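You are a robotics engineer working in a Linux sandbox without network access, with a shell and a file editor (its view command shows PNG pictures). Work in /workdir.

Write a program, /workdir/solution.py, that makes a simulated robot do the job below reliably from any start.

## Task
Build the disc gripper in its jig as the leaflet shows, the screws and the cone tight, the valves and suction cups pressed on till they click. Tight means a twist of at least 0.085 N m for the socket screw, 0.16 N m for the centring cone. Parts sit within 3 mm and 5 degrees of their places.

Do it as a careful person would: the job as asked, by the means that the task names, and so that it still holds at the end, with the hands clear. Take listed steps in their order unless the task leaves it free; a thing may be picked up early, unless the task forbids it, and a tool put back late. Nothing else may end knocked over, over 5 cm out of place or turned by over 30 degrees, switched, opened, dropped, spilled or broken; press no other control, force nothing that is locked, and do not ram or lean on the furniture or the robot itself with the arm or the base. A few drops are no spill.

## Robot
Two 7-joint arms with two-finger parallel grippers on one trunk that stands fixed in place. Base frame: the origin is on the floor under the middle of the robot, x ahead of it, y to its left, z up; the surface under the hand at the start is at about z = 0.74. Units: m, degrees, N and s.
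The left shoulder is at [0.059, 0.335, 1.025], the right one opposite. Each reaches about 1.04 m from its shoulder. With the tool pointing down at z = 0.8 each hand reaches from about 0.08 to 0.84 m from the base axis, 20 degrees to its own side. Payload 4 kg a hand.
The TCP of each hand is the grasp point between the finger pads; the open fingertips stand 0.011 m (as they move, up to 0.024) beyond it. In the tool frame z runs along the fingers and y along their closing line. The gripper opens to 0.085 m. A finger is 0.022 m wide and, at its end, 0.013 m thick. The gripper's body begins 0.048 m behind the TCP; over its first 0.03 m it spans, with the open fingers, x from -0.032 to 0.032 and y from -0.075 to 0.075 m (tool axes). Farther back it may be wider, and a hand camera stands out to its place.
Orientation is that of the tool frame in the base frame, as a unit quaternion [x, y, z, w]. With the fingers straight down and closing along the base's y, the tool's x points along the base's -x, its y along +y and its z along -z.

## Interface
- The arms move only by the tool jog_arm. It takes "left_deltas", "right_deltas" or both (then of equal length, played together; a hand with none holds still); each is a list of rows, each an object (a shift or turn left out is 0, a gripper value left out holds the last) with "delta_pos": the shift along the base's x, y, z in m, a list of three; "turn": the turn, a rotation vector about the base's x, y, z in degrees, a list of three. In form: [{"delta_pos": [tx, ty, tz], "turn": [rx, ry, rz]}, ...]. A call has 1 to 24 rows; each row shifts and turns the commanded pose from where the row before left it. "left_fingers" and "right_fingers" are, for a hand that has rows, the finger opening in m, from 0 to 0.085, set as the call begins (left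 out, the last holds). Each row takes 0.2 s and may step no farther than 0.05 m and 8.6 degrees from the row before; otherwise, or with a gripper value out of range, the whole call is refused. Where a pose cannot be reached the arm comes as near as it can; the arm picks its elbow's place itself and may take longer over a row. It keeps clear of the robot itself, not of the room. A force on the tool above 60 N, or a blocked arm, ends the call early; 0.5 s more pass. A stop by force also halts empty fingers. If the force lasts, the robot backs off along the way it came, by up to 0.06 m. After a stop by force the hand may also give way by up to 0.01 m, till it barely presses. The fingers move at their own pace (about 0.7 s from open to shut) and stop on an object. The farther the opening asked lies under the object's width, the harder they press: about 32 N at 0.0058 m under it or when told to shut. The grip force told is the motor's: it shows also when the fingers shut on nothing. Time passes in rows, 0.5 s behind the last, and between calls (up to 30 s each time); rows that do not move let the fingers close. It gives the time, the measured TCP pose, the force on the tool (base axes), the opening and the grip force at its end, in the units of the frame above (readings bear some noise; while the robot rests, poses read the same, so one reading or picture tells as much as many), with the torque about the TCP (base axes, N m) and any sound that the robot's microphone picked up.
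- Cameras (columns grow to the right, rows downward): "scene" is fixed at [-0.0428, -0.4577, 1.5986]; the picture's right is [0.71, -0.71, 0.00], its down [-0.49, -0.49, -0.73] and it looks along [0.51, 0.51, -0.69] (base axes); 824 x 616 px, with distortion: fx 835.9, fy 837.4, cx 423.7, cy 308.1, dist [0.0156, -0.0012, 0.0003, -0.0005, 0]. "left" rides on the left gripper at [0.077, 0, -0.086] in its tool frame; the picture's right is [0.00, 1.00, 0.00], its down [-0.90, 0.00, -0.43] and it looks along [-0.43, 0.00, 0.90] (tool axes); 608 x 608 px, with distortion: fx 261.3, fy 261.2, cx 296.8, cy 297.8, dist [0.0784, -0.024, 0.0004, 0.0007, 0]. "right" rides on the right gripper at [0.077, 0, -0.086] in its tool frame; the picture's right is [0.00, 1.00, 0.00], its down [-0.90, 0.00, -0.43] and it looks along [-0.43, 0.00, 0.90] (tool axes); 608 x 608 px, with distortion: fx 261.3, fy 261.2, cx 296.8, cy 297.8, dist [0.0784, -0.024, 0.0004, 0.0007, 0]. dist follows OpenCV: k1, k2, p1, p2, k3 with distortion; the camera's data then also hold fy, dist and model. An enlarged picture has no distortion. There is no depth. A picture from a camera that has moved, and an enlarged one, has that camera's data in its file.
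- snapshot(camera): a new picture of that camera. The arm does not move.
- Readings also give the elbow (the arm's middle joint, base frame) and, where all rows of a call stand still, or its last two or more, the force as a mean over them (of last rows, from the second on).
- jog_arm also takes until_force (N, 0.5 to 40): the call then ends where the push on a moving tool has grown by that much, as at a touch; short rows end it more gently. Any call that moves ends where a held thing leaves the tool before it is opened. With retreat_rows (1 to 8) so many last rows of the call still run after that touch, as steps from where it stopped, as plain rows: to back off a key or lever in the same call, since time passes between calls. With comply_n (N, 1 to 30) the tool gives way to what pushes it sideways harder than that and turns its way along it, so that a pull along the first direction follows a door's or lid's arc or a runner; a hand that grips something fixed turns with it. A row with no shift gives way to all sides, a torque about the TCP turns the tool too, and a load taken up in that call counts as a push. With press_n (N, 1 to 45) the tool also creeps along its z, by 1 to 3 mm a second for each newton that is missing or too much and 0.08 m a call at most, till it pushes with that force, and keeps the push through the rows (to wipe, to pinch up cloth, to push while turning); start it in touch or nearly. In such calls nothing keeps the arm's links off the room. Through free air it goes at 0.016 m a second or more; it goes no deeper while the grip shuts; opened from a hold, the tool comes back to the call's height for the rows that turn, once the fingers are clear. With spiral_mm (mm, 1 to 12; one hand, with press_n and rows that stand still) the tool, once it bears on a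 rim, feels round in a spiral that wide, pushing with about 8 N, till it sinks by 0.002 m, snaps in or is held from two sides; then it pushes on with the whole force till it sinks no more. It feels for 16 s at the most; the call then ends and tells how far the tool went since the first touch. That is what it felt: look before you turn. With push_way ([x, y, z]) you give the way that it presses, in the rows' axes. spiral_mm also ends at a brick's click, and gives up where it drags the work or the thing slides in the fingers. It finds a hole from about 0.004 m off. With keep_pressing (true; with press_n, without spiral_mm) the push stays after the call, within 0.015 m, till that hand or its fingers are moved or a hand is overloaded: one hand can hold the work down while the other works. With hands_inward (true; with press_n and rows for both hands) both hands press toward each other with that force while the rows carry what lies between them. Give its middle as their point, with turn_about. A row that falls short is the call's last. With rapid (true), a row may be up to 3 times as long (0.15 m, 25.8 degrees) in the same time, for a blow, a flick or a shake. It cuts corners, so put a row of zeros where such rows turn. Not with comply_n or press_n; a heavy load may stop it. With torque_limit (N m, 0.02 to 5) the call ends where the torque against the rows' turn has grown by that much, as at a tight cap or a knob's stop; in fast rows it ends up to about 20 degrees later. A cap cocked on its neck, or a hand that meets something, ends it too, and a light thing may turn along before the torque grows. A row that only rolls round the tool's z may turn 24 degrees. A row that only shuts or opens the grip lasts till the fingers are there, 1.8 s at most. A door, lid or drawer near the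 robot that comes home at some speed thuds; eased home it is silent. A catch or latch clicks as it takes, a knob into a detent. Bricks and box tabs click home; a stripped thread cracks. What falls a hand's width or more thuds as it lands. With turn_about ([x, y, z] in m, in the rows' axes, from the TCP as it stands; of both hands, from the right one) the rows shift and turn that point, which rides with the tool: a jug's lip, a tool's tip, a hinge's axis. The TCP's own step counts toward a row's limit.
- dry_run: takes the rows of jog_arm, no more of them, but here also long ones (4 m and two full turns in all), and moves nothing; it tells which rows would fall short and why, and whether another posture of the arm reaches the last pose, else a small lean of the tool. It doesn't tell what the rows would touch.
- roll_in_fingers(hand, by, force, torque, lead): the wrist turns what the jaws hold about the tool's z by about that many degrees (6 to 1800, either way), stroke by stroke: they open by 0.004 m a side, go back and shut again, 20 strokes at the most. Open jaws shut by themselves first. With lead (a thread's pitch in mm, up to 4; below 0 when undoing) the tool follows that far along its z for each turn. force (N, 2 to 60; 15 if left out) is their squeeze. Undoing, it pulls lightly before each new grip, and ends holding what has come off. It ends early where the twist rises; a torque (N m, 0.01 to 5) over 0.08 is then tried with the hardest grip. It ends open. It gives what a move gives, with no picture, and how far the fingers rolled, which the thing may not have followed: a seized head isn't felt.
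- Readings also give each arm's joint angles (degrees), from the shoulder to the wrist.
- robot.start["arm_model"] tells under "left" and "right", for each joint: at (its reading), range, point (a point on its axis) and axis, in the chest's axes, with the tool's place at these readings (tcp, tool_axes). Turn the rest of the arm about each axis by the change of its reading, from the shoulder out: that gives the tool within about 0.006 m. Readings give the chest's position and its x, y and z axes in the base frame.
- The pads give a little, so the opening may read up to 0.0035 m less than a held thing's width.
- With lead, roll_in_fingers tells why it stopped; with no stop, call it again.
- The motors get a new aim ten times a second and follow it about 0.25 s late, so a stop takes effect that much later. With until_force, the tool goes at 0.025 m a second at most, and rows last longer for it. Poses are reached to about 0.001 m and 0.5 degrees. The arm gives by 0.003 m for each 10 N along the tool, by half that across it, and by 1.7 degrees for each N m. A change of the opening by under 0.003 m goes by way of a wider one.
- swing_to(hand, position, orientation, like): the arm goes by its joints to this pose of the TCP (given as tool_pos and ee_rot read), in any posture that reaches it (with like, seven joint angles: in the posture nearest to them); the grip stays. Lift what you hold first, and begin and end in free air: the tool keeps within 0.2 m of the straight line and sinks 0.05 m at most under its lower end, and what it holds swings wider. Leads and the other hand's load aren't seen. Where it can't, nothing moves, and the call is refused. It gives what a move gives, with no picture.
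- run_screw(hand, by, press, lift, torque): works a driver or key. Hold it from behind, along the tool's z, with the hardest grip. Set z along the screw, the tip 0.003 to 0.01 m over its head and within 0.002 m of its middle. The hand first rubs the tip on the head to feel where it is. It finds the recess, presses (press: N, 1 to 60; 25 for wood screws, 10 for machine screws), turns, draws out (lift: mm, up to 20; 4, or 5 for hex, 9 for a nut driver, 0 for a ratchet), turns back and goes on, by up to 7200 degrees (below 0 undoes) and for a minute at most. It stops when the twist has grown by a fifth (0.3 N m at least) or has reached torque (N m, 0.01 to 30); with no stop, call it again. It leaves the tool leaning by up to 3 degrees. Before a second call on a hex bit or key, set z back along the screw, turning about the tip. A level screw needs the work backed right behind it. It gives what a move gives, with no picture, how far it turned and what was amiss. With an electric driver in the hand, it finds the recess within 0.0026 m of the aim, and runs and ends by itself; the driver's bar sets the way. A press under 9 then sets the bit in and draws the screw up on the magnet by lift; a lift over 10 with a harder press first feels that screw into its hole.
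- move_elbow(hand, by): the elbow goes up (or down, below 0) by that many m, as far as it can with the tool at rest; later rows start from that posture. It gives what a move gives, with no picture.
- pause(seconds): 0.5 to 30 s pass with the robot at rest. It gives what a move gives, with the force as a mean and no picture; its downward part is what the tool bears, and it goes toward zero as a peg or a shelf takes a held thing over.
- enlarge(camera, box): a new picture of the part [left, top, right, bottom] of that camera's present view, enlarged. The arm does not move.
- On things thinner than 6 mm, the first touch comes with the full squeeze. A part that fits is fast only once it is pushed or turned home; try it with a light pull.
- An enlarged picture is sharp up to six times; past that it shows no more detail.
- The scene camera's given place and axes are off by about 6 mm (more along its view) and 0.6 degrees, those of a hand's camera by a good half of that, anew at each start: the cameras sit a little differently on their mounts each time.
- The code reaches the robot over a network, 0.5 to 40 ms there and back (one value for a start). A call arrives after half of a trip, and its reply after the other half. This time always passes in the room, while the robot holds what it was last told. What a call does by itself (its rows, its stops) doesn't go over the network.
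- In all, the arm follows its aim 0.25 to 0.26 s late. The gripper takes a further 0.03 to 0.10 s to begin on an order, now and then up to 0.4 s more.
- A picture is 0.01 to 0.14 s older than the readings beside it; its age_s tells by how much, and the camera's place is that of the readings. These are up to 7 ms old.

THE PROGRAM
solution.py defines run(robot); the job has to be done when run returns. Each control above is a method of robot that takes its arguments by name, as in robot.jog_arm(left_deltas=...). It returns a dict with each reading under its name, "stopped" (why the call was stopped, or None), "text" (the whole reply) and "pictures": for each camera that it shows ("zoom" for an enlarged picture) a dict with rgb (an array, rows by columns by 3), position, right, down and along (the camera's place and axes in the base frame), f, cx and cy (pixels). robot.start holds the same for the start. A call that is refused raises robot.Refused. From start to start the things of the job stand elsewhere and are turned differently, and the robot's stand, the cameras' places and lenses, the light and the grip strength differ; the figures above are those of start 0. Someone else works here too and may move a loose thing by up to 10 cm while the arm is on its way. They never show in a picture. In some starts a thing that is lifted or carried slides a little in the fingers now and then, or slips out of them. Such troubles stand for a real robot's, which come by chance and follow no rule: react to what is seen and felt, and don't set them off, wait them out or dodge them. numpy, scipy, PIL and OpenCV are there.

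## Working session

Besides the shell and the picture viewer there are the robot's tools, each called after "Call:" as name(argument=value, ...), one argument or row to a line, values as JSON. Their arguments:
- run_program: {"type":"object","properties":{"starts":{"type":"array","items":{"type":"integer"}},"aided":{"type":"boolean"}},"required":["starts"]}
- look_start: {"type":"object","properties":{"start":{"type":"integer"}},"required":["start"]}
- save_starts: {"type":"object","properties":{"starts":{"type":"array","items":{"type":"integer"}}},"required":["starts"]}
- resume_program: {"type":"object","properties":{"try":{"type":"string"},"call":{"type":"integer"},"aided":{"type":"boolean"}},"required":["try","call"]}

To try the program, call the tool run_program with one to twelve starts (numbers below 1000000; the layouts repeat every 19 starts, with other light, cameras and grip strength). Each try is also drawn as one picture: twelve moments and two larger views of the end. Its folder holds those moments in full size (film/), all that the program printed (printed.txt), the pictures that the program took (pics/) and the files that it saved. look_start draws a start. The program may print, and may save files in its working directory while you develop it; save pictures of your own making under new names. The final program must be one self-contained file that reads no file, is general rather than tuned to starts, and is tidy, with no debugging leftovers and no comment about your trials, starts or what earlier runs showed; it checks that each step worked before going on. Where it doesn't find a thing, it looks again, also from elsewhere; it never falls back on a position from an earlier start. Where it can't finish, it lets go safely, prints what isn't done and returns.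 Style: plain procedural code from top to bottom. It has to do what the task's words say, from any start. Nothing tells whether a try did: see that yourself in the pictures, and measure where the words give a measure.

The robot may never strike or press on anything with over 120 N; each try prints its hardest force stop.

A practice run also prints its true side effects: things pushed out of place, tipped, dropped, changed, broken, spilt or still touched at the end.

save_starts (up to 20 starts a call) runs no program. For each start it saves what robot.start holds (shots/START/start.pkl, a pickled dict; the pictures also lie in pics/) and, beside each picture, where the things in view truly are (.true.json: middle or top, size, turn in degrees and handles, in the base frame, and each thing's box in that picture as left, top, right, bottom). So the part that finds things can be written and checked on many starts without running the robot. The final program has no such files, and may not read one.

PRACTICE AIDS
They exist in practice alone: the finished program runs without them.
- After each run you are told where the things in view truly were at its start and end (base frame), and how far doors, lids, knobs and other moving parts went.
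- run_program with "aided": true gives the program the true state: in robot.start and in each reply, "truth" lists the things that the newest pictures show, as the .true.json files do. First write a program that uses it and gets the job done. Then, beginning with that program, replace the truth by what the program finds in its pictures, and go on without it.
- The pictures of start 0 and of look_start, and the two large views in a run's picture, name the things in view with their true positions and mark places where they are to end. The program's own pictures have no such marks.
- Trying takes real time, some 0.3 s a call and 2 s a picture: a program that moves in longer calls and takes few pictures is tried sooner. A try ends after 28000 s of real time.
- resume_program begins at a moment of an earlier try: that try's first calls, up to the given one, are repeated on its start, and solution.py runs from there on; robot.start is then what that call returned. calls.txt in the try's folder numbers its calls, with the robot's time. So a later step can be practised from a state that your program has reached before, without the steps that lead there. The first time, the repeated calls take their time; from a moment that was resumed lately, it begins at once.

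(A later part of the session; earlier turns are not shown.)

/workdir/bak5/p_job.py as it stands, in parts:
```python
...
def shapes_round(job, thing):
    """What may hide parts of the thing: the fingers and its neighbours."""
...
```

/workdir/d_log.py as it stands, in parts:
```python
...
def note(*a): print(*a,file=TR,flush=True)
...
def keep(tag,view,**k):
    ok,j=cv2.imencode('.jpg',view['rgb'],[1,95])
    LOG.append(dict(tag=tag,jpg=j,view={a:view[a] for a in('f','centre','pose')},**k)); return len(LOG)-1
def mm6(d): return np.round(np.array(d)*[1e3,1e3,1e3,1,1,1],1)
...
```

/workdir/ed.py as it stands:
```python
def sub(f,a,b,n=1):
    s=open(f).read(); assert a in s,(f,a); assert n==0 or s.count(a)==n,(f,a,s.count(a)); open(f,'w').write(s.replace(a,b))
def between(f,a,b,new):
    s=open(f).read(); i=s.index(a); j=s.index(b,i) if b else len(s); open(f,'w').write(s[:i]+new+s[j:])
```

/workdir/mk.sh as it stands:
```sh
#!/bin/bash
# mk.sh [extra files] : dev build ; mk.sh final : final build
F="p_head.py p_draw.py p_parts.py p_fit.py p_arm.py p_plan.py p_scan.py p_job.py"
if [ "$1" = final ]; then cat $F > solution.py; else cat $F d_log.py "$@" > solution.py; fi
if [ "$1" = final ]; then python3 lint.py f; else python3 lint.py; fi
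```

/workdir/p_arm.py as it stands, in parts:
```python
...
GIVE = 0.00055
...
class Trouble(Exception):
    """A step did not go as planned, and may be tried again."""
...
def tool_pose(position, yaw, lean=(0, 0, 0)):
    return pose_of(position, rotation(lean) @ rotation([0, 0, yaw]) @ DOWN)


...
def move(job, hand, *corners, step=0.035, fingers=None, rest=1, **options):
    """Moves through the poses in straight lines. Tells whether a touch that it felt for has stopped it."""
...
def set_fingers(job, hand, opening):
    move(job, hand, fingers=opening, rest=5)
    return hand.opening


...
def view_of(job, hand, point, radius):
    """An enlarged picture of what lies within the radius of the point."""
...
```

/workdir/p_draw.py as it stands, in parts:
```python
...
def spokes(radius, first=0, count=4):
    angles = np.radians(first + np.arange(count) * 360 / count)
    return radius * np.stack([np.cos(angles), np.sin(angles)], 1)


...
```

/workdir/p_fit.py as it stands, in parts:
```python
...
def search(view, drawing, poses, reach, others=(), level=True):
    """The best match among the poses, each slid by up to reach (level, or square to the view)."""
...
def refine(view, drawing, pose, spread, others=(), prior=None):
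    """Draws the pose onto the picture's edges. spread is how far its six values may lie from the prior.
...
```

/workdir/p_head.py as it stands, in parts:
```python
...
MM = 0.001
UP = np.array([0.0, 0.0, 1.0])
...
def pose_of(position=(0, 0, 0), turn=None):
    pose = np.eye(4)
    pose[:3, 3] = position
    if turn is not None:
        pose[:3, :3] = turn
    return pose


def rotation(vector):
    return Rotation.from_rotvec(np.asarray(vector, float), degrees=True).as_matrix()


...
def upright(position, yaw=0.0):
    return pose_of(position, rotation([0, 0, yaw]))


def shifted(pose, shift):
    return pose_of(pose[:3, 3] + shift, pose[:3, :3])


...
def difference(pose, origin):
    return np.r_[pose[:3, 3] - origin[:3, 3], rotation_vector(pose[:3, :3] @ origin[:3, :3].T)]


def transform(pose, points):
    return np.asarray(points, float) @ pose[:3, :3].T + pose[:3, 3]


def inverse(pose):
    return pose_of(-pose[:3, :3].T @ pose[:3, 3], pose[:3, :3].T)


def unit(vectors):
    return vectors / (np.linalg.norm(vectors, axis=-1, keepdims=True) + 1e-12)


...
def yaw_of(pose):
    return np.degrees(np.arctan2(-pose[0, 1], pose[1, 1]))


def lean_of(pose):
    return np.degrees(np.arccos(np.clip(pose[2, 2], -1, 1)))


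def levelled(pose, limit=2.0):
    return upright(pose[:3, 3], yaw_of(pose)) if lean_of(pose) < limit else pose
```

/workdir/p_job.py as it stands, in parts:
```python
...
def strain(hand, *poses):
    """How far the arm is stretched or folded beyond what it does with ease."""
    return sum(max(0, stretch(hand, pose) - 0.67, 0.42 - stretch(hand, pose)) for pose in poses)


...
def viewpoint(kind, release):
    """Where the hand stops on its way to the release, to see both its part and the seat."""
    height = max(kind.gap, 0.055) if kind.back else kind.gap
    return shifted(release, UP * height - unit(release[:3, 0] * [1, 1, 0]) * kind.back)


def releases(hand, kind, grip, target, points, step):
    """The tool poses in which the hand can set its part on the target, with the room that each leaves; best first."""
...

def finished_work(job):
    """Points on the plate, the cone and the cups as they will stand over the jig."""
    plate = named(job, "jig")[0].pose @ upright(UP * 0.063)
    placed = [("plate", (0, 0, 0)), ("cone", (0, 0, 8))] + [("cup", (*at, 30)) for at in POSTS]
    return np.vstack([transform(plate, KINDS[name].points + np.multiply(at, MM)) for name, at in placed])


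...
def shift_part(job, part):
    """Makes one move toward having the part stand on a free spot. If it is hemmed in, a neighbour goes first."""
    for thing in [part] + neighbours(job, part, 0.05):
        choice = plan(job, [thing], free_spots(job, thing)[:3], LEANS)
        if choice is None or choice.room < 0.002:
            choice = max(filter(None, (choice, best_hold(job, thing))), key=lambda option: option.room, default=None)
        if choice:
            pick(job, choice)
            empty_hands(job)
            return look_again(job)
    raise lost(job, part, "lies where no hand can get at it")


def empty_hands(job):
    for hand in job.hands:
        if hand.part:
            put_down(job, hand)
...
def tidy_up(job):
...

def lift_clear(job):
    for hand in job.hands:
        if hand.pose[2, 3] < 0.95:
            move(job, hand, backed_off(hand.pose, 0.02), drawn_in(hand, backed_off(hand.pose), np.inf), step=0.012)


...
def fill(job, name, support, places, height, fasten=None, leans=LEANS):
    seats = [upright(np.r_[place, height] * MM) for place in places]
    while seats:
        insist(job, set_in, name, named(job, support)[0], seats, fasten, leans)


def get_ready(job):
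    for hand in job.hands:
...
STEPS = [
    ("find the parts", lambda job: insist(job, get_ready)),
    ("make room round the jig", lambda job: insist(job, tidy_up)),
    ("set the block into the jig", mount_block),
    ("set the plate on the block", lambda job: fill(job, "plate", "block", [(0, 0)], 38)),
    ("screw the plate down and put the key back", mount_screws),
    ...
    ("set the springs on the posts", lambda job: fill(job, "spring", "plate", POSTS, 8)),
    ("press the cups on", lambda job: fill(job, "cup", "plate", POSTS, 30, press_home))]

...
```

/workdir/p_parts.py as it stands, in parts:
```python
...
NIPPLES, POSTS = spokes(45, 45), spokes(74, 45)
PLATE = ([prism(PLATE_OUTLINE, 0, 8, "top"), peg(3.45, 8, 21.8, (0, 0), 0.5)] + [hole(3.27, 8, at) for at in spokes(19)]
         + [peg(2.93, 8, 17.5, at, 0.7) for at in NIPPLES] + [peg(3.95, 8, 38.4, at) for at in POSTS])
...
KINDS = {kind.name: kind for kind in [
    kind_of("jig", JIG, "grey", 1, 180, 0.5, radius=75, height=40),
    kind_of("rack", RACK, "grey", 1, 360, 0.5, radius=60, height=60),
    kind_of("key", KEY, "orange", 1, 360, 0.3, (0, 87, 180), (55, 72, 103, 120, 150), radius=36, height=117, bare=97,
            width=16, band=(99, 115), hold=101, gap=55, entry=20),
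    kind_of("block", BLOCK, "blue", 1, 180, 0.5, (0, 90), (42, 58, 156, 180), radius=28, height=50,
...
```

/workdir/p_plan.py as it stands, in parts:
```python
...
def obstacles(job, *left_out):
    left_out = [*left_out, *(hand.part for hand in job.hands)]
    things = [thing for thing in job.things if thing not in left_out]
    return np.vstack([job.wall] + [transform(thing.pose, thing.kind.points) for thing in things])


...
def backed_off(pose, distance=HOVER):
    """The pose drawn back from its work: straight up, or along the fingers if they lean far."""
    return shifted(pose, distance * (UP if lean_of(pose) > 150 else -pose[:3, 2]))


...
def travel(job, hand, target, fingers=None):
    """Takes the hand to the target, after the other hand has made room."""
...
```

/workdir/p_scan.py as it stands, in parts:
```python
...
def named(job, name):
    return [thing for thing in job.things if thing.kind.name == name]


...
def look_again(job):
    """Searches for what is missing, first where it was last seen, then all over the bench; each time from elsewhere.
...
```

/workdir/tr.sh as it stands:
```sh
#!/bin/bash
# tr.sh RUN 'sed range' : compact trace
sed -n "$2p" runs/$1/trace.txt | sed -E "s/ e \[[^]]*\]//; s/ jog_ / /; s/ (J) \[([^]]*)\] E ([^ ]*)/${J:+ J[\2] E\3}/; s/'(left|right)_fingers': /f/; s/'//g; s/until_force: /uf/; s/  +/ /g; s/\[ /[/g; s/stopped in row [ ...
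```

```bash
cd /workdir; cat > ed22.py <<'E'
exec(open('ed.py').read())
f='p_job.py'
sub(f,'''def finished_work(job):
    """Points on the plate, the cone and the cups as they will stand over the jig."""
    plate = named(job, "jig")[0].pose @ upright(UP * 0.063)
    placed = [("plate", (0, 0, 0)), ("cone", (0, 0, 8))] + [("cup", (*at, 30)) for at in POSTS]
    return np.vstack([transform(plate, KINDS[name].points + np.multiply(at, MM)) for name, at in placed])
''','''def plate_home(job):
    return levelled(named(job, "jig")[0].pose) @ upright(UP * 0.063)


def finished_work(job):
    """Points on the plate, the cone and the cups as they will stand over the jig."""
    placed = [("plate", (0, 0, 0)), ("cone", (0, 0, 8))] + [("cup", (*at, 30)) for at in POSTS]
    return np.vstack([transform(plate_home(job), KINDS[name].points + np.multiply(at, MM)) for name, at in placed])
''')
sub(f,'''def lift_clear(job):
''','''def pose_over(job, name, place):
    """The hand, and its pose, that has the most room to hold a part of this kind at a place on the plate (mm)."""
    kind, target = KINDS[name], plate_home(job) @ upright(np.r_[place, 8] * MM)
    grip = inverse(tool_pose(UP * kind.hold, 0))
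    options = [(room - 0.03 * strain(hand, pose), hand, pose) for hand in job.hands
               for room, pose in releases(hand, kind, grip, target, obstacles(job), 15)]
    if not options:
        raise Trouble("no hand reaches the work")
    return options[job.mishaps % len(options)][1:] if job.mishaps > 2 else max(options, key=lambda o: o[0])[1:]


def see_tilt(job):
    """Looks down at the work. Gives the pose of its plate, which may be tipped over the rim of the block."""
    hand, pose = pose_over(job, "cone", (0, 0))
    travel(job, hand, viewpoint(KINDS["cone"], shifted(pose, UP * 0.015)), 0)
    home, others = plate_home(job), shapes_round(job, named(job, "plate")[0])
    view = view_of(job, hand, home[:3, 3], 0.1)
    rims = np.c_[spokes(28, 0, 8), np.full(8, -22)] * MM
    guesses = [home @ pose_of(rim, rotation(unit(np.cross(UP, rim)) * angle)) @ pose_of(-rim)
               for rim in rims for angle in (3, 6, 9)]
    fits = [refine(view, PLATE, search(view, PLATE, poses, 0.005, others), [0.002] * 3 + [2] * 3, others)
            for poses in ([home], guesses)]
    pose, share = max(fits, key=lambda fit: fit[1])
    if share < KINDS["plate"].match:
        raise Trouble("the plate is not seen")
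    return pose


def level_work(job):
    """A press on one arm can leave the work wedged aslant in its jig. A push on its high side then sets it back."""
    for force in (8, 14, 20):
        seen = see_tilt(job)
        if lean_of(seen) < 2:
            return
        highest = max(NIPPLES, key=lambda at: (seen[:3, :2] @ at)[2])
        hand, pose = pose_over(job, "valve", highest * 0.9)
        travel(job, hand, shifted(pose, UP * 0.05), 0)
        move(job, hand, shifted(pose, UP * 0.012), step=0.002, until_force=force)
        move(job, hand, shifted(pose, UP * 0.05), step=0.01)
    raise Trouble("the work stands aslant in its jig")


def lift_clear(job):
''')
sub(f,'''        look_again(job)
        tidy_up(job)


def insist''','''        look_again(job)
        tidy_up(job)
        if any(valve.mounted for valve in named(job, "valve")):
            level_work(job)


def insist''')
sub(f,'''    ("press the cups on", lambda job: fill(job, "cup", "plate", POSTS, 30, press_home))]''','''    ("press the cups on", lambda job: fill(job, "cup", "plate", POSTS, 30, press_home)),
    ("see that the work sits level in the jig", lambda job: insist(job, level_work))]''')
E
python3 ed22.py; cat > x_wedge.py <<'E'


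def tilt_now(job,tag=''):
    if 'truth' not in job.robot.start: return
    T=job.robot.snapshot(camera='scene')['truth']
    note('  TRUTH',tag,[(t['name'].split()[-1],*np.round(np.array(t['centre'])*1e3).astype(int).tolist(),t['tilt']) for t in T if t['centre'][2]>.785 and t['name'].split()[-1] in('block','plate')])
def abuse(job,hand,n=4):
    for force, stir in ((12, 0), (18, 0.0012), (25, 0.0012), (32, 0.0012),(32,.0012),(32,.0012))[:n]:
        eased = shifted(hand.pose, np.multiply(job.reply[hand.side + "_force"], [1, 1, 0]) * GIVE / 2)
        ring = [shifted(eased, np.r_[offset, 0]) for offset in spokes(stir, 0, 6)]
        move(job, hand, *ring, eased, rest=6, press_n=force, push_way=[0, 0, -1]); tilt_now(job,'press')
@wrapped
def _press_home(inner,job,hand):
    inner(job,hand)
    if hand.part.kind.name=='cup': abuse(job,hand)
@wrapped
def _let_go(inner,job,hand,pose):
    r=inner(job,hand,pose)
    if r.kind.name=='cup': tilt_now(job,'after')
    return r
def rounds(job):
    for k,n in enumerate((3,4,5,6,4,5,6,5)):
        hand,pose=pose_over(job,'cup',POSTS[k%4]); pose=shifted(pose,UP*.022)
        travel(job,hand,backed_off(pose),.038); move(job,hand,pose,step=.01); set_fingers(job,hand,0)
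        abuse(job,hand,n); set_fingers(job,hand,.036); move(job,hand,shifted(hand.pose,UP*.06),step=.015); tilt_now(job,'after')
        insist(job,level_work); tilt_now(job,'levelled')
STEPS.append(('rounds',rounds))
E
cat >> d_log.py <<'E'
@wrapped
def _see_tilt(inner,job):
    FITS.clear()
    try: return inner(job)
    finally:
        if FITS:
            p,s=max(FITS,key=lambda f:f[1]); note('  tilt',keep('tilt',LAST['view'],pose=p,kind='plate',guess=plate_home(job),things=[(t.kind.name,t.pose) for t in job.things]),mm6(difference(p,plate_home(job))),round(lean_of(p),1),[round(f[1],2) for f in FITS])
E
./mk.sh x_wedge.py | tail -3; grep -n "def spokes" -A4 p_draw.py
```

```text
build ok
40:def spokes(radius, first=0, count=4):
41-    angles = np.radians(first + np.arange(count) * 360 / count)
42-    return radius * np.stack([np.cos(angles), np.sin(angles)], 1)
43-
44-
```

```bash
cd /workdir; cat > ed23.py <<'E'
exec(open('ed.py').read())
f='p_job.py'
sub(f,'''    options = [(room - 0.03 * strain(hand, pose), hand, pose) for hand in job.hands
               for room, pose in releases(hand, kind, grip, target, obstacles(job), 15)]
''','''    options = [(min(room, 0.01) - 0.03 * strain(hand, pose) + 0.0004 * job.mishaps * job.dice.random(), hand, pose)
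               for hand in job.hands for room, pose in releases(hand, kind, grip, target, obstacles(job), 15)]
''')
sub(f,'''    return options[job.mishaps % len(options)][1:] if job.mishaps > 2 else max(options, key=lambda o: o[0])[1:]
''','''    return max(options, key=lambda option: option[0])[1:]
''')
sub(f,"np.full(8, -22)","np.full(8, -20)")
E
python3 ed23.py; ./mk.sh x_wedge.py | tail -3; sed -n '/^def pose_over/,/^def lift_clear/p' solution.py
```

```text
build ok
def pose_over(job, name, place):
    """The hand, and its pose, that has the most room to hold a part of this kind at a place on the plate (mm)."""
    kind, target = KINDS[name], plate_home(job) @ upright(np.r_[place, 8] * MM)
    grip = inverse(tool_pose(UP * kind.hold, 0))
    options = [(min(room, 0.01) - 0.03 * strain(hand, pose) + 0.0004 * job.mishaps * job.dice.random(), hand, pose)
               for hand in job.hands for room, pose in releases(hand, kind, grip, target, obstacles(job), 15)]
    if not options:
        raise Trouble("no hand reaches the work")
    return max(options, key=lambda option: option[0])[1:]


def see_tilt(job):
    """Looks down at the work. Gives the pose of its plate, which may be tipped over the rim of the block."""
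    hand, pose = pose_over(job, "cone", (0, 0))
    travel(job, hand, viewpoint(KINDS["cone"], shifted(pose, UP * 0.015)), 0)
    home, others = plate_home(job), shapes_round(job, named(job, "plate")[0])
    view = view_of(job, hand, home[:3, 3], 0.1)
    rims = np.c_[spokes(28, 0, 8), np.full(8, -20)] * MM
    guesses = [home @ pose_of(rim, rotation(unit(np.cross(UP, rim)) * angle)) @ pose_of(-rim)
               for rim in rims for angle in (3, 6, 9)]
    fits = [refine(view, PLATE, search(view, PLATE, poses, 0.005, others), [0.002] * 3 + [2] * 3, others)
            for poses in ([home], guesses)]
    pose, share = max(fits, key=lambda fit: fit[1])
    if share < KINDS["plate"].match:
        raise Trouble("the plate is not seen")
    return pose


def level_work(job):
    """A press on one arm can leave the work wedged aslant in its jig. A push on its high side then sets it back."""
    for force in (8, 14, 20):
        seen = see_tilt(job)
        if lean_of(seen) < 2:
            return
        highest = max(NIPPLES, key=lambda at: (seen[:3, :2] @ at)[2])
        hand, pose = pose_over(job, "valve", highest * 0.9)
        travel(job, hand, shifted(pose, UP * 0.05), 0)
        move(job, hand, shifted(pose, UP * 0.012), step=0.002, until_force=force)
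        move(job, hand, shifted(pose, UP * 0.05), step=0.01)
    raise Trouble("the work stands aslant in its jig")


def lift_clear(job):
```

Call:
run_program(
  starts=[112,111],
  aided=true,
)

```text
start 112: the program ran to its end; ended at 2357 s after 852 calls; force stops 0; side effects: none; picture: runs/043_start112/film.png
truly, at the start (base frame, m): wrist block middle [0.392, 0.156, 0.765], turned -16.0 degrees; cross plate middle [0.535, 0.246, 0.759], turned -173.0 degrees; coil spring middle [0.402, 0.063, 0.751], turned -14.0 degrees; coil spring middle [0.469, -0.281, 0.751], turned 125.0 degrees; coil spring middle [0.471, -0.125, 0.751], turned 175.0 degrees; coil spring middle [0.585, -0.116, 0.751], turned 178.0 degrees; socket screw middle [0.638, -0.17, 0.775], turned -90.0 degrees; socket screw middle [0.638, -0.21, 0.775], turned -90.0 degrees; centring cone middle [0.481, 0.432, 0.764], turned 179.0 degrees; red air valve middle [0.636, 0.39, 0.752], turned -124.0 degrees; red air valve middle [0.563, 0.096, 0.752], turned 44.0 degrees; red air valve middle [0.612, 0.0, 0.752], turned -135.0 degrees; red air valve middle [0.642, 0.151, 0.752], turned 22.0 degrees; suction cup middle [0.5, 0.122, 0.751], turned -11.0 degrees; suction cup middle [0.418, -0.257, 0.751], turned 171.0 degrees; suction cup middle [0.467, -0.08, 0.751], turned 152.0 degrees
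truly, at the end (base frame, m): wrist block middle [0.518, 0.02, 0.79], turned -90.0 degrees; cross plate middle [0.518, 0.02, 0.822], turned -180.0 degrees; coil spring middle [0.466, -0.032, 0.821], turned 35.0 degrees; coil spring middle [0.57, -0.032, 0.821], turned 124.0 degrees; coil spring middle [0.57, 0.072, 0.821], turned 147.0 degrees; coil spring middle [0.465, 0.072, 0.821], turned -146.0 degrees; socket screw middle [0.518, 0.039, 0.805], turned -106.0 degrees; socket screw middle [0.518, 0.001, 0.805], turned -121.0 degrees; centring cone middle [0.518, 0.02, 0.835], turned 180.0 degrees; red air valve middle [0.55, 0.052, 0.823], turned -125.0 degrees; red air valve middle [0.486, -0.012, 0.823], turned 27.0 degrees; red air valve middle [0.55, -0.012, 0.823], turned -122.0 degrees; red air valve middle [0.486, 0.052, 0.823], turned 8.0 degrees; suction cup middle [0.465, 0.072, 0.844], turned -59.0 degrees; suction cup middle [0.57, -0.032, 0.844], turned 177.0 degrees; suction cup middle [0.57, 0.072, 0.844], turned 135.0 degrees
Trying again, as the plate has slipped from the fingers.
Trying again, as the valve is not where it was.
Trying again, as the plate has slipped from the fingers.
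Trying again, as the key has shifted in the fingers.
Trying again, as the key has shifted in the fingers.
Trying again, as the plate is not seen.

start 111: the program ran to its end; ended at 2283 s after 813 calls; force stops 0; side effects: none; picture: runs/043_start111/film.png
truly, at the start (base frame, m): wrist block middle [0.629, 0.179, 0.765], turned -174.0 degrees; cross plate middle [0.78, 0.321, 0.759], turned -85.0 degrees; coil spring middle [0.657, 0.123, 0.751], turned -124.0 degrees; coil spring middle [0.717, -0.071, 0.751], turned 53.0 degrees; coil spring middle [0.786, -0.041, 0.751], turned 56.0 degrees; coil spring middle [0.593, -0.26, 0.751], turned 166.0 degrees; socket screw middle [0.738, -0.17, 0.775], turned -90.0 degrees; socket screw middle [0.738, -0.21, 0.775], turned -90.0 degrees; centring cone middle [0.642, 0.282, 0.764], turned -11.0 degrees; red air valve middle [0.52, 0.522, 0.752], turned 158.0 degrees; red air valve middle [0.65, 0.44, 0.752], turned 155.0 degrees; red air valve middle [0.717, 0.062, 0.752], turned -82.0 degrees; red air valve middle [0.604, 0.401, 0.752], turned -154.0 degrees; suction cup middle [0.729, 0.186, 0.751], turned -20.0 degrees; suction cup middle [0.667, 0.078, 0.751], turned 110.0 degrees; suction cup middle [0.602, -0.111, 0.751], turned 95.0 degrees
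truly, at the end (base frame, m): wrist block middle [0.618, 0.02, 0.79], turned -90.0 degrees; cross plate middle [0.618, 0.02, 0.822], turned -90.0 degrees; coil spring middle [0.67, 0.072, 0.821], turned -147.0 degrees; coil spring middle [0.566, 0.073, 0.821], turned 81.0 degrees; coil spring middle [0.565, -0.031, 0.821], turned -146.0 degrees; coil spring middle [0.67, -0.032, 0.821], turned 145.0 degrees; socket screw middle [0.618, 0.039, 0.805], turned 73.0 degrees; socket screw middle [0.618, 0.001, 0.805], turned -127.0 degrees; centring cone middle [0.618, 0.02, 0.835], turned -12.0 degrees; red air valve middle [0.65, -0.011, 0.823], turned 157.0 degrees; red air valve middle [0.586, 0.052, 0.823], turned 108.0 degrees; red air valve middle [0.586, -0.011, 0.823], turned -114.0 degrees; red air valve middle [0.65, 0.052, 0.823], turned -151.0 degrees; suction cup middle [0.566, 0.073, 0.844], turned -14.0 degrees; suction cup middle [0.67, 0.073, 0.844], turned 61.0 degrees; suction cup middle [0.566, -0.032, 0.844], turned 168.0 degrees
Trying again, as the spring is not where it was.
```

```bash
cd /workdir; ls -l --time-style=full-iso runs/042_start112/calls.txt runs/043_start11*/calls.txt x_wedge.py ed23.py; for s in 112 111; do echo == $s; n=$(grep -n "CHECKPOINT cup" runs/043_start$s/trace.txt | cut -d: -f1); W=230 ./tr.sh 043_start$s "$n,\$" | awk '/TRUTH press/{split($0,a,", "); gsub(/\).*/,"",a[5]); printf "p%s ",a[5]; next} /TRUTH|tilt|TROUBLE|uf8|uf14|uf20/{print}'; done
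```

```text
-rw-r--r-- 1 agent agent   695 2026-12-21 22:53:14.356051026 +0000 ed23.py
-rw-r--r-- 1 agent agent 13421 1970-01-01 00:00:00.000000000 +0000 runs/042_start112/calls.txt
-rw-r--r-- 1 agent agent 16679 1970-01-01 00:00:00.000000000 +0000 runs/043_start111/calls.txt
-rw-r--r-- 1 agent agent 17478 1970-01-01 00:00:00.000000000 +0000 runs/043_start112/calls.txt
-rw-r--r-- 1 agent agent  1445 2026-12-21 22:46:49.119801354 +0000 x_wedge.py
== 112
p3 p5 p6 p8  TRUTH after [(block, 518, 21, 790, 0), (plate, 518, 20, 822, 0)]
p8 p9 p10 p13  TRUTH after [(block, 520, 18, 795, 9), (plate, 523, 14, 827, 9)]
!! TROUBLE the plate is not seen
 TRUTH after [(block, 520, 18, 795, 9), (plate, 523, 14, 827, 9)]
 anyhow cup 153 [434.8 163.1 751. ] tilt 0 head -80 lv 0.74 area 1046 1.8
 tilt 155 [3. -2.2 6.3 6.7 5.6 0.2] 8.7 [np.float64(0.38), np.float64(0.71)]
#610 1757.2 r {uf8} [489.4 47.8 858.4] y-210 F [0.0, -0.3, 1.4] o 0.0002 33.4 [TOUCH]
 tilt 156 [0.9 2.5 1.4 -0.2 -0. -0. ] 0.2 [np.float64(0.88), np.float64(0.88)]
p4 p5 p7 p9  TRUTH after [(block, 518, 20, 790, 0), (plate, 518, 20, 822, 0)]
p9 p10 p11 p13  TRUTH after [(block, 520, 22, 795, 8), (plate, 522, 26, 827, 8)]
 tilt 165 [2.2 3.2 5.4 -6.6 4.3 -0.4] 7.9 [np.float64(0.55), np.float64(0.71)]
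#670 1945.9 l {uf8} [489.5 -9.5 858.7] y225 F [-0.6, 0.0, 1.1] o 0.0002 31.9 [TOUCH]
 tilt 166 [-0.2 1. 0.4 -0.3 -0. -0. ] 0.3 [np.float64(0.94), np.float64(0.93)]
p3 p5 p7  TRUTH after [(block, 518, 20, 790, 0), (plate, 518, 20, 822, 0)]
 tilt 167 [-0.8 0.4 1. -0.5 -0.4 -0.4] 0.6 [np.float64(0.92), np.float64(0.92)]
 TRUTH levelled [(block, 518, 20, 790, 0), (plate, 518, 20, 822, 0)]
p1 p3 p4 p6  TRUTH after [(block, 518, 20, 790, 0), (plate, 518, 20, 822, 0)]
 tilt 168 [-0.6 1.7 0.5 -0.2 -0.4 -0.5] 0.5 [np.float64(0.94), np.float64(0.94)]
 TRUTH levelled [(block, 518, 20, 790, 0), (plate, 518, 20, 822, 0)]
p2 p3 p5 p7 p7  TRUTH after [(block, 518, 20, 790, 0), (plate, 518, 20, 822, 0)]
 tilt 169 [-0. 0.5 0.3 -0.1 -0.1 -0.9] 0.2 [np.float64(0.92), np.float64(0.92)]
 TRUTH levelled [(block, 518, 20, 790, 0), (plate, 518, 20, 822, 0)]
p3 p5 p7 p9 p10 p11  TRUTH after [(block, 518, 20, 790, 0), (plate, 518, 20, 822, 0)]
 tilt 170 [-0.3 1. -0.3 -0.4 -0.5 -0.4] 0.7 [np.float64(0.92), np.float64(0.92)]
 TRUTH levelled [(block, 518, 20, 790, 0), (plate, 518, 20, 822, 0)]
p2 p4 p6 p8  TRUTH after [(block, 518, 21, 790, 0), (plate, 518, 20, 822, 0)]
 tilt 171 [-1.2 1.7 0.1 -0.7 0. -0.1] 0.7 [np.float64(0.93), np.float64(0.93)]
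 TRUTH levelled [(block, 518, 21, 790, 0), (plate, 518, 20, 822, 0)]
p1 p3 p4 p6 p7  TRUTH after [(block, 518, 20, 790, 0), (plate, 518, 20, 822, 0)]
 tilt 172 [-0.9 1.1 0.9 -0.2 0.1 -0.2] 0.3 [np.float64(0.94), np.float64(0.93)]
 TRUTH levelled [(block, 518, 20, 790, 0), (plate, 518, 20, 822, 0)]
p2 p3 p5 p6 p7 p8  TRUTH after [(block, 518, 20, 790, 0), (plate, 518, 20, 822, 0)]
 tilt 173 [-0.1 1.4 0.3 -0.3 -0.4 -0.6] 0.5 [np.float64(0.92), np.float64(0.93)]
 TRUTH levelled [(block, 518, 20, 790, 0), (plate, 518, 20, 822, 0)]
p3 p5 p7 p9 p10  TRUTH after [(block, 518, 20, 790, 0), (plate, 518, 20, 822, 0)]
 tilt 174 [-0.3 1.1 1. -0.7 -0.5 0. ] 0.8 [np.float64(0.93), np.float64(0.93)]
 TRUTH levelled [(block, 518, 20, 790, 0), (plate, 518, 20, 822, 0)]
== 111
p3 p5 p7 p9  TRUTH after [(block, 618, 20, 790, 0), (plate, 618, 21, 822, 0)]
p2 p3 p5 p7  TRUTH after [(block, 618, 20, 790, 0), (plate, 618, 21, 822, 0)]
p3 p4 p6 p8  TRUTH after [(block, 618, 20, 790, 0), (plate, 618, 20, 822, 0)]
p9 p9 p10 p12  TRUTH after [(block, 620, 18, 795, 8), (plate, 623, 15, 826, 8)]
 tilt 143 [1.3 -2.5 4.1 6.1 5.8 -0.3] 8.4 [np.float64(0.49), np.float64(0.63)]
#616 1819.2 l {uf8} [589.8 48.5 857.8] y135 F [-0.2, -0.3, 1.1] o 0.0001 34.4 [TOUCH]
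 tilt 144 [-0.9 1.1 0.1 -0. -0.2 -0.5] 0.2 [np.float64(0.9), np.float64(0.92)]
p2 p4 p6  TRUTH after [(block, 618, 21, 790, 0), (plate, 618, 21, 822, 0)]
 tilt 145 [-1.2 0.7 0. -0.2 0.3 -0.3] 0.4 [np.float64(0.9), np.float64(0.9)]
 TRUTH levelled [(block, 618, 21, 790, 0), (plate, 618, 21, 822, 0)]
p1 p3 p4 p6  TRUTH after [(block, 618, 20, 790, 0), (plate, 618, 20, 822, 0)]
 tilt 146 [-0.2 0.4 0.2 -0.2 -0.2 -0.2] 0.3 [np.float64(0.9), np.float64(0.92)]
 TRUTH levelled [(block, 618, 20, 790, 0), (plate, 618, 20, 822, 0)]
p1 p1 p3 p4 p6  TRUTH after [(block, 618, 20, 790, 0), (plate, 618, 20, 822, 0)]
 tilt 147 [-0.1 0.6 0.3 -0.1 -0.4 -0.6] 0.4 [np.float64(0.9), np.float64(0.91)]
 TRUTH levelled [(block, 618, 20, 790, 0), (plate, 618, 20, 822, 0)]
p3 p5 p7 p9 p11 p12  TRUTH after [(block, 620, 19, 795, 7), (plate, 622, 16, 826, 7)]
 tilt 148 [2. -1.3 5. 5.5 5.3 -0.1] 7.6 [np.float64(0.51), np.float64(0.68)]
#675 2046.6 l {uf8} [589.8 48.5 857.5] y135 F [-0.9, 0.3, 1.1] o 0.0002 33.8 [TOUCH]
 tilt 149 [-0.3 1.2 -0.4 -0. 0.2 -0.3] 0.2 [np.float64(0.93), np.float64(0.92)]
 TRUTH levelled [(block, 618, 20, 790, 0), (plate, 618, 20, 822, 0)]
p2 p4 p6 p8  TRUTH after [(block, 618, 20, 790, 0), (plate, 618, 21, 822, 0)]
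 tilt 150 [0.1 1.6 -0.8 -0.1 -0.3 -0.2] 0.3 [np.float64(0.91), np.float64(0.91)]
 TRUTH levelled [(block, 618, 20, 790, 0), (plate, 618, 21, 822, 0)]
p0 p1 p3 p5 p6  TRUTH after [(block, 618, 20, 790, 0), (plate, 618, 21, 822, 0)]
 tilt 151 [-0.8 0.9 -0.5 -0.2 0.3 0.4] 0.4 [np.float64(0.92), np.float64(0.91)]
 TRUTH levelled [(block, 618, 20, 790, 0), (plate, 618, 21, 822, 0)]
p2 p3 p4 p6 p6 p7  TRUTH after [(block, 618, 20, 790, 0), (plate, 618, 20, 822, 0)]
 tilt 152 [-0.4 0.9 -0.8 0.1 0.4 -0.4] 0.4 [np.float64(0.92), np.float64(0.91)]
 TRUTH levelled [(block, 618, 20, 790, 0), (plate, 618, 20, 822, 0)]
p3 p4 p7 p9 p10  TRUTH after [(block, 618, 20, 790, 0), (plate, 618, 20, 822, 0)]
 tilt 153 [-1.2 0.9 -0.5 -0.1 0.3 -0.2] 0.3 [np.float64(0.91), np.float64(0.9)]
 TRUTH levelled [(block, 618, 20, 790, 0), (plate, 618, 20, 822, 0)]
```

```bash
cd /workdir; cat > ed24.py <<'E'
exec(open('ed.py').read())
f='p_job.py'
s=open(f).read()
a=s.index('def pose_over('); b=s.index('def lift_clear(')
s=s[:a]+'''def pose_over(job, plate, name, place):
    """The hand, and its pose, that has the most room to hold a part of this kind at a place on the plate (mm)."""
    kind, target = KINDS[name], plate.pose @ upright(np.r_[place, 8] * MM)
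    grip = inverse(tool_pose(UP * kind.hold, 0))
    options = [(min(room, 0.01) - 0.03 * strain(hand, pose) + 0.0004 * job.mishaps * job.dice.random(), hand, pose)
               for hand in job.hands for room, pose in releases(hand, kind, grip, target, obstacles(job), 15)]
    if not options:
        raise Trouble("no hand reaches the work")
    return max(options, key=lambda option: option[0])[1:]


def see_tilt(job, plate):
    """Looks down at the work. Gives the pose of its plate, which may be tipped over the rim of the block."""
    hand, pose = pose_over(job, plate, "cone", (0, 0))
    travel(job, hand, viewpoint(KINDS["cone"], shifted(pose, UP * 0.015)), 0)
    view, others = view_of(job, hand, plate.pose[:3, 3], 0.1), shapes_round(job, plate)
    tipped = [plate.pose @ pose_of(rim, rotation(unit(np.cross(UP, rim)) * angle)) @ pose_of(-rim)
              for rim in np.c_[spokes(28, 0, 8), np.full(8, -20)] * MM for angle in (3, 6, 9)]
    fits = [refine(view, PLATE, search(view, PLATE, guesses, 0.005, others), [0.002] * 3 + [2] * 3, others)
            for guesses in ([plate.pose], tipped)]
    pose, share = max(fits, key=lambda fit: fit[1])
    if share < plate.kind.match:
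        raise Trouble("the plate is not seen")
    return pose


def level_work(job):
    """A press on a cup can leave the work wedged aslant in its jig. A push on the highest valve then sets it back."""
    plate = named(job, "plate")[0]
    plate.pose = upright(plate_home(job)[:3, 3], yaw_of(plate.pose))
    for force in (8, 14, 20):
        seen = see_tilt(job, plate)
        if lean_of(seen) < 2:
            return
        hand, pose = pose_over(job, plate, "valve", 0.9 * max(NIPPLES, key=lambda at: seen[2, :2] @ at))
        travel(job, hand, shifted(pose, UP * 0.05), 0)
        move(job, hand, shifted(pose, UP * 0.012), step=0.002, until_force=force)
        move(job, hand, shifted(pose, UP * 0.05), step=0.01)
    raise Trouble("the work stands aslant in its jig")


'''+s[b:]
open(f,'w').write(s)
sub(f,'''        if any(valve.mounted for valve in named(job, "valve")):
''','''        if any(seat.kind.name == "cup" for seat in job.seats):
''')
sub(f,'''30, press_home)),
    ("see that the work sits level in the jig", lambda job: insist(job, level_work))]''','''30, press_home))]''')
sub(f,'''        insist(job, set_in, name, named(job, support)[0], seats, fasten, leans)
''','''        insist(job, set_in, name, named(job, support)[0], seats, fasten, leans)
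        if name == "cup":
            insist(job, level_work)
''')
sub('d_log.py',"def _see_tilt(inner,job):","def _see_tilt(inner,job,plate):")
sub('d_log.py',"try: return inner(job)\n    finally:\n        if FITS:","try: return inner(job,plate)\n    finally:\n        if FITS:")
sub('d_log.py',"mm6(difference(p,plate_home(job))),round(lean_of(p),1),[round(f[1],2) for f in FITS]","mm6(difference(p,plate.pose)),round(lean_of(p),1),[float(round(f[1],2)) for f in FITS]")
sub('x_wedge.py',"STEPS.append(('rounds',rounds))","")
sub('x_wedge.py',"abuse(job,hand)\n","abuse(job,hand,6)\n")
E
python3 ed24.py; ./mk.sh x_wedge.py | tail -3; ./mk.sh final | tail -3;  ./mk.sh x_wedge.py | tail -1
```

```text
build ok
unused: []
long: [] lines 2150
build ok
build ok
```

Call:
run_program(
  starts=[117,118],
)

```text
start 117: the program ran to its end; ended at 2262 s after 780 calls; force stops 0; side effects: none; picture: runs/044_start117/film.png
truly, at the start (base frame, m): wrist block middle [0.636, -0.101, 0.765], turned 17.0 degrees; cross plate middle [0.611, 0.221, 0.759], turned 91.0 degrees; coil spring middle [0.727, -0.108, 0.751], turned -129.0 degrees; coil spring middle [0.634, -0.19, 0.751], turned -137.0 degrees; coil spring middle [0.62, -0.282, 0.751], turned 90.0 degrees; coil spring middle [0.518, -0.47, 0.751], turned 159.0 degrees; socket screw middle [0.688, -0.27, 0.775], turned -90.0 degrees; socket screw middle [0.688, -0.31, 0.775], turned -90.0 degrees; centring cone middle [0.545, -0.16, 0.764], turned 80.0 degrees; red air valve middle [0.505, 0.233, 0.752], turned -22.0 degrees; red air valve middle [0.613, 0.121, 0.752], turned 45.0 degrees; red air valve middle [0.461, 0.174, 0.752], turned 143.0 degrees; red air valve middle [0.469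, 0.013, 0.752], turned 133.0 degrees; suction cup middle [0.509, -0.404, 0.751], turned -101.0 degrees; suction cup middle [0.496, -0.237, 0.751], turned 41.0 degrees; suction cup middle [0.6, 0.024, 0.751], turned 81.0 degrees
truly, at the end (base frame, m): wrist block middle [0.57, -0.084, 0.798], turned 90.0 degrees; cross plate middle [0.574, -0.09, 0.829], turned 90.0 degrees; coil spring middle [0.626, -0.141, 0.812], turned 9.0 degrees; coil spring middle [0.522, -0.142, 0.825], turned 142.0 degrees; coil spring middle [0.626, -0.038, 0.833], turned 126.0 degrees; coil spring middle [0.523, -0.04, 0.845], turned 161.0 degrees; socket screw middle [0.572, -0.068, 0.817], turned 71.0 degrees; socket screw middle [0.572, -0.105, 0.809], turned -107.0 degrees; centring cone middle [0.576, -0.092, 0.841], turned -39.0 degrees; red air valve middle [0.543, -0.059, 0.84], turned 61.0 degrees; red air valve middle [0.606, -0.058, 0.832], turned -108.0 degrees; red air valve middle [0.543, -0.121, 0.827], turned 114.0 degrees; red air valve middle [0.606, -0.12, 0.82], turned 146.0 degrees; suction cup middle [0.629, -0.144, 0.835], turned -95.0 degrees; suction cup middle [0.496, -0.237, 0.751], turned 41.0 degrees; suction cup middle [0.6, 0.024, 0.751], turned 81.0 degrees
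Trying again, as the key finds no recess.
Trying again, as the key has shifted in the fingers.
Trying again, as the key needs a fresh grip.
Trying again, as the valve has slipped from the fingers.
Trying again, as the spring is not where it was.
Trying again, as the plate is not seen.
Trying again, as the plate is not seen.
Trying again, as the plate is not seen.
Trying again, as the plate is not seen.
Trying again, as the plate is not seen.
Trying again, as the plate is not seen.
Trying again, as the plate is not seen.
Trying again, as the plate is not seen.
Trying again, as the plate is not seen.
Trying again, as the plate is not seen.
Trying again, as the plate is not seen.
Trying again, as the plate is not seen.
Trying again, as the plate is not seen.
Trying again, as the plate is not seen.
Trying again, as the plate is not seen.
Trying again, as the plate is not seen.
Trying again, as the plate is not seen.
Trying again, as the plate is not seen.
Trying again, as the plate is not seen.
Trying again, as the plate is not seen.
Stopped, as a step keeps failing. Still to do: press the cups on.

start 118: the program ran to its end; ended at 1962 s after 679 calls; force stops 0; side effects: none; picture: runs/044_start118/film.png
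truly, at the start (base frame, m): wrist block middle [0.411, 0.077, 0.765], turned -28.0 degrees; cross plate middle [0.623, 0.282, 0.759], turned -56.0 degrees; coil spring middle [0.681, -0.063, 0.751], turned -60.0 degrees; coil spring middle [0.476, -0.101, 0.751], turned 105.0 degrees; coil spring middle [0.442, -0.216, 0.751], turned 129.0 degrees; coil spring middle [0.435, -0.14, 0.751], turned -48.0 degrees; socket screw middle [0.638, -0.12, 0.775], turned -90.0 degrees; socket screw middle [0.638, -0.16, 0.775], turned -90.0 degrees; centring cone middle [0.693, 0.039, 0.764], turned 132.0 degrees; red air valve middle [0.474, 0.321, 0.752], turned -25.0 degrees; red air valve middle [0.6, 0.414, 0.752], turned 132.0 degrees; red air valve middle [0.416, 0.254, 0.752], turned 92.0 degrees; red air valve middle [0.582, 0.152, 0.752], turned 89.0 degrees; suction cup middle [0.701, -0.209, 0.751], turned 1.0 degrees; suction cup middle [0.527, -0.235, 0.751], turned 34.0 degrees; suction cup middle [0.385, -0.186, 0.751], turned -137.0 degrees
truly, at the end (base frame, m): wrist block middle [0.518, 0.07, 0.79], turned -91.0 degrees; cross plate middle [0.518, 0.07, 0.822], turned -91.0 degrees; coil spring middle [0.465, 0.019, 0.821], turned -58.0 degrees; coil spring middle [0.57, 0.017, 0.821], turned 121.0 degrees; coil spring middle [0.571, 0.121, 0.821], turned 123.0 degrees; coil spring middle [0.467, 0.123, 0.821], turned -26.0 degrees; socket screw middle [0.518, 0.051, 0.805], turned -111.0 degrees; socket screw middle [0.518, 0.089, 0.805], turned 70.0 degrees; centring cone middle [0.518, 0.07, 0.835], turned -10.0 degrees; red air valve middle [0.487, 0.103, 0.823], turned -56.0 degrees; red air valve middle [0.551, 0.101, 0.823], turned 147.0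 degrees; red air valve middle [0.549, 0.038, 0.823], turned 91.0 degrees; red air valve middle [0.486, 0.039, 0.823], turned -152.0 degrees; suction cup middle [0.57, 0.017, 0.844], turned 109.0 degrees; suction cup middle [0.571, 0.122, 0.844], turned 31.0 degrees; suction cup middle [0.467, 0.123, 0.844], turned -146.0 degrees
Trying again, as the plate is not where it was.
Trying again, as the key has shifted in the fingers.
Trying again, as the cone has slipped from the fingers.
Trying again, as the left arm was stopped: stopped in row 1 (left hand): the held thing left the tool; the commanded pose is now the measured one.
Trying again, as the plate is not seen.
```

```bash
cd /workdir; for s in 117 118; do echo == $s; n=$(grep -n "CHECKPOINT cup" runs/044_start$s/trace.txt | cut -d: -f1); W=170 ./tr.sh 044_start$s "$n,\$" | grep -e tilt -e TROUBLE -e uf8 -e uf14 -e uf20 -e press_n -e "measure plate" | head -75; done
```

```text
== 117
 measure plate 172 [-0.7 0.1 -0.4 0.1 -0.1 -0.3] [568.1 -79.9 801.7] 0.85 
 measure plate 173 [1.1 -0.1 1.3 0. 0. -0.1] [569.2 -80. 803. ] 0.9 
#679 1793.0 r {press_n: 12} [623.7 -135.5 855.9] y-46 F [-1.0, -3.8, 11.0] o 0.0253 40.9 
#680 1796.2 r {press_n: 18} [625.4 -136.6 854.7] y-46 F [-1.2, -2.9, 17.4] o 0.0253 40.6 
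#681 1799.4 r {press_n: 25} [626.3 -137. 853.2] y-46 F [-1.3, -4.5, 24.7] o 0.0253 40.7 
#682 1802.5 r {press_n: 32} [627.1 -140. 850. ] y-46 F [0.0, -6.2, 31.6] o 0.0253 41.2 [heard: snap]
#683 1805.7 r {press_n: 12} [627.1 -140.3 850.8] y-46 F [4.3, -2.2, 12.2] o 0.0253 40.6 
#684 1808.9 r {press_n: 18} [627.5 -140.6 850.3] y-45 F [3.4, -2.3, 17.9] o 0.0253 40.7 
#685 1812.1 r {press_n: 25} [630.1 -140.4 849.5] y-45 F [-0.7, -3.2, 24.6] o 0.0253 41.1 
#686 1815.3 r {press_n: 32} [628.8 -143.2 846.5] y-46 F [-0.3, -4.1, 32.0] o 0.0253 40.9 
#687 1818.5 r {press_n: 32} [630.4 -143.3 843.1] y-46 F [2.1, -5.5, 30.1] o 0.0243 41.4 
#688 1821.7 r {press_n: 32} [633.9 -147.7 840.7] y-46 F [2.0, -5.1, 30.6] o 0.0243 41.1 
!! TROUBLE the plate is not seen
 tilt 174 [4.6 -2.8 0.9 0. 0.4 0.2] 0.4 [0.25, 0.24]
!! TROUBLE the plate is not seen
 tilt 175 [3.4 -7.7 4.7 9.5 1.1 0.1] 9.5 [0.21, 0.23]
!! TROUBLE the plate is not seen
 tilt 176 [2.3 -4.6 -0.6 -0.2 0.8 0. ] 0.8 [0.22, 0.21]
!! TROUBLE the plate is not seen
 tilt 177 [2.4 -2.4 -0.2 0.4 0.2 0.4] 0.4 [0.26, 0.21]
!! TROUBLE the plate is not seen
 tilt 178 [4.5 -6.8 0.2 -1.9 0. 0.1] 1.9 [0.27, 0.21]
!! TROUBLE the plate is not seen
 tilt 179 [3.2 -5. 1.3 0.4 0.4 0.1] 0.6 [0.22, 0.18]
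!! TROUBLE the plate is not seen
 tilt 180 [5.1 -6.7 3.8 4.7 4.7 0.1] 6.6 [0.29, 0.35]
!! TROUBLE the plate is not seen
 tilt 181 [3.7 -9.4 3.6 9.3 0.9 0.1] 9.4 [0.23, 0.25]
!! TROUBLE the plate is not seen
 tilt 182 [2.4 -4.2 0.2 0.5 0.5 0.4] 0.7 [0.24, 0.23]
!! TROUBLE the plate is not seen
 tilt 183 [2.6 -4.7 1. -0. 0.5 0.1] 0.5 [0.23, 0.23]
!! TROUBLE the plate is not seen
 tilt 184 [2.5 -4. -0.3 0.2 0.1 0.4] 0.2 [0.25, 0.2]
!! TROUBLE the plate is not seen
 tilt 185 [1.1 -5.4 -0.4 -0. 0.5 0. ] 0.5 [0.23, 0.2]
!! TROUBLE the plate is not seen
 tilt 186 [3.9 -7.8 2.5 5.7 0.4 0.7] 5.7 [0.22, 0.26]
!! TROUBLE the plate is not seen
 tilt 187 [3. -7.9 5.9 9.4 2.7 0.2] 9.8 [0.23, 0.43]
!! TROUBLE the plate is not seen
 tilt 188 [4.1 -7.1 5.5 9.6 3.4 0.4] 10.2 [0.25, 0.47]
!! TROUBLE the plate is not seen
 tilt 189 [4.3 -7.6 5.4 6.9 6.1 0.3] 9.2 [0.24, 0.35]
!! TROUBLE the plate is not seen
 tilt 190 [3.5 -7.9 4.6 6.1 1.1 0.7] 6.2 [0.23, 0.32]
!! TROUBLE the plate is not seen
 tilt 191 [2.1 -4.6 0.3 0.4 0.2 0.4] 0.4 [0.25, 0.22]
!! TROUBLE the plate is not seen
 tilt 192 [3.3 -9.2 5.2 8.7 1.1 -0.1] 8.8 [0.19, 0.22]
!! TROUBLE the plate is not seen
 tilt 193 [4.7 -8.9 6.8 7. 4.9 0.1] 8.6 [0.33, 0.41]
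== 118
 measure plate 142 [1.8 -0.4 -1.7 -0.1 0. -0.2] [519. 70.5 803.1] 0.86 
 measure plate 143 [0.1 -0.3 -0.7 0.1 0.1 -0.2] [519.1 70.2 802.4] 0.92 
#556 1546.3 l {press_n: 8, spiral_mm: 4} [463.3 124.8 860.1] y136 F [0.4, 0.6, 1.6] o 0.0249 42.2 [went: [-0.0018, 0.0021, -0.0028], heard: snap, it sank and bears again,
#557 1549.5 l {press_n: 12} [461.8 124. 857.4] y136 F [-3.7, 2.7, 11.9] o 0.0249 41.6 
#558 1552.6 l {press_n: 18} [462.3 126.2 858. ] y136 F [-6.1, 4.3, 17.1] o 0.0249 41.9 
#559 1555.8 l {press_n: 25} [460.2 128. 854.5] y136 F [-5.3, 8.0, 25.1] o 0.0249 42.2 
#560 1558.9 l {press_n: 32} [458.9 128.8 847.5] y136 F [-6.9, 5.7, 30.1] o 0.0249 41.9 
#561 1562.1 l {press_n: 32} [457.8 129.9 841.8] y136 F [-4.8, 4.3, 30.4] o 0.0245 41.8 
#562 1565.2 l {press_n: 32} [457.5 131.1 837.4] y136 F [-5.9, 3.7, 30.0] o 0.0241 42.0 
 tilt 144 [-2.4 3.2 5.3 -6.3 -5.2 -1. ] 8.2 [0.35, 0.71]
#571 1600.3 r {uf8} [546.7 42.7 858. ] y-44 F [-0.9, -0.3, 0.7] o 0.0002 29.5 [TOUCH]
 tilt 145 [0.7 0.9 1.3 -0.2 0.1 -1. ] 0.3 [0.83, 0.83]
 measure plate 148 [0.8 0.5 0.5 -0. 0.1 -0.9] [518.4 71.5 803.5] 0.75 
 measure plate 149 [0.4 -0. 0.8 -0. 0. 0.1] [518.4 71.5 803.5] 0.62 UNSEEN
#593 1670.4 r {press_n: 12} [573.8 125.9 856. ] y-135 F [3.3, 2.2, 11.0] o 0.0242 41.6 
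#594 1673.5 r {press_n: 18} [574.8 127.4 854.6] y-135 F [1.7, 1.8, 17.6] o 0.0241 41.9 
#595 1676.7 r {press_n: 25} [578. 129.5 851.5] y-135 F [1.4, 1.2, 25.1] o 0.0241 41.7 [heard: snap]
#596 1679.9 r {press_n: 12} [578. 129.6 851.7] y-135 F [5.1, 4.0, 12.6] o 0.0241 41.9 
#597 1683.0 r {press_n: 18} [578.4 129.9 851.4] y-135 F [2.0, 2.3, 16.9] o 0.0241 41.6 
#598 1686.2 r {press_n: 25} [578.9 130.6 848.9] y-135 F [-0.4, -0.1, 24.2] o 0.0241 41.7 
#599 1689.4 r {press_n: 32} [580.4 133.4 845.8] y-135 F [1.6, 1.7, 29.7] o 0.0241 42.5 
#600 1692.5 r {press_n: 32} [581.8 134.3 843.6] y-135 F [4.9, 4.0, 30.4] o 0.0241 41.8 
#601 1695.7 r {press_n: 32} [583.7 134.8 840.4] y-135 F [4.8, 4.1, 30.6] o 0.0241 41.7 
!! TROUBLE the plate is not seen
 tilt 150 [4. 5.3 4.4 -4.1 2.7 -0. ] 4.9 [0.41, 0.45]
 tilt 151 [4.9 3.9 7. -9.7 2.6 0. ] 10.1 [0.41, 0.52]
#614 1757.5 r {uf8} [489. 42.3 858.4] y-120 F [-0.1, 0.3, 1.5] o 0.0 33.8 [TOUCH]
 tilt 152 [0.1 0.7 0.5 -0.2 0.2 -0. ] 0.3 [0.81, 0.83]
 measure plate 155 [0.1 -1.1 0.9 -0. 0. 0. ] [517.7 69.8 803.9] 0.95 
 measure plate 156 [0.3 0.2 0.7 -0. -0.1 -0.1] [518. 70. 804.6] 0.86 
#633 1812.0 r {press_n: 12} [463.3 17.4 860. ] y30 F [-4.6, -4.4, 11.7] o 0.0247 41.7 [heard: snap]
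#634 1815.2 r {press_n: 12} [462.9 17. 859.6] y30 F [-3.3, -3.7, 13.6] o 0.0247 41.5 
#635 1818.3 r {press_n: 18} [462.2 14.7 857.3] y30 F [-4.2, -5.3, 18.4] o 0.0247 41.6 
#636 1821.5 r {press_n: 25} [460.1 14.5 856.3] y30 F [-6.6, -8.5, 23.5] o 0.0245 42.1 
#637 1824.7 r {press_n: 32} [459.6 12.8 850.1] y30 F [-6.7, -6.7, 30.6] o 0.0245 42.2 
#638 1827.9 r {press_n: 32} [458.2 11.7 846.7] y30 F [-4.4, -4.9, 30.3] o 0.024 42.3 
#639 1831.1 r {press_n: 32} [457.4 11. 845.1] y30 F [-5.4, -5.4, 30.1] o 0.024 41.6 
 tilt 157 [1.1 0.7 0.8 -0.1 0.6 -0.1] 0.6 [0.83, 0.83]
 measure plate 160 [0.4 0.1 0.1 -0. -0. 0.1] [518. 71. 803.1] 0.95 
 measure plate 161 [0.1 -0.1 0.9 -0. -0. 0. ] [518.2 71. 803.9] 0.9 
#663 1905.6 r {press_n: 12} [571.7 19.6 860.3] y-45 F [-1.1, -3.9, 11.6] o 0.0247 41.7 [heard: snap]
#664 1908.8 r {press_n: 12} [571.7 19.2 860. ] y-45 F [1.2, -1.7, 11.4] o 0.0247 41.8 
#665 1912.0 r {press_n: 18} [572.7 17.3 857.1] y-45 F [-0.2, -5.5, 17.2] o 0.0247 41.8 
#666 1915.1 r {press_n: 25} [574. 14.8 855.7] y-45 F [-0.1, -6.6, 23.4] o 0.0247 41.7 
#667 1918.3 r {press_n: 32} [576. 13.3 850.1] y-45 F [-0.1, -6.2, 30.0] o 0.0247 41.5 
#668 1921.5 r {press_n: 32} [576.6 11. 844.1] y-45 F [1.7, -7.5, 29.9] o 0.0247 41.7 
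#669 1924.6 r {press_n: 32} [577.8 10.1 836.5] y-45 F [1.0, -6.1, 29.4] o 0.0243 41.3 
 tilt 162 [0.4 0.2 0.3 -0.2 -0.1 -1.1] 0.3 [0.78, 0.75]
```

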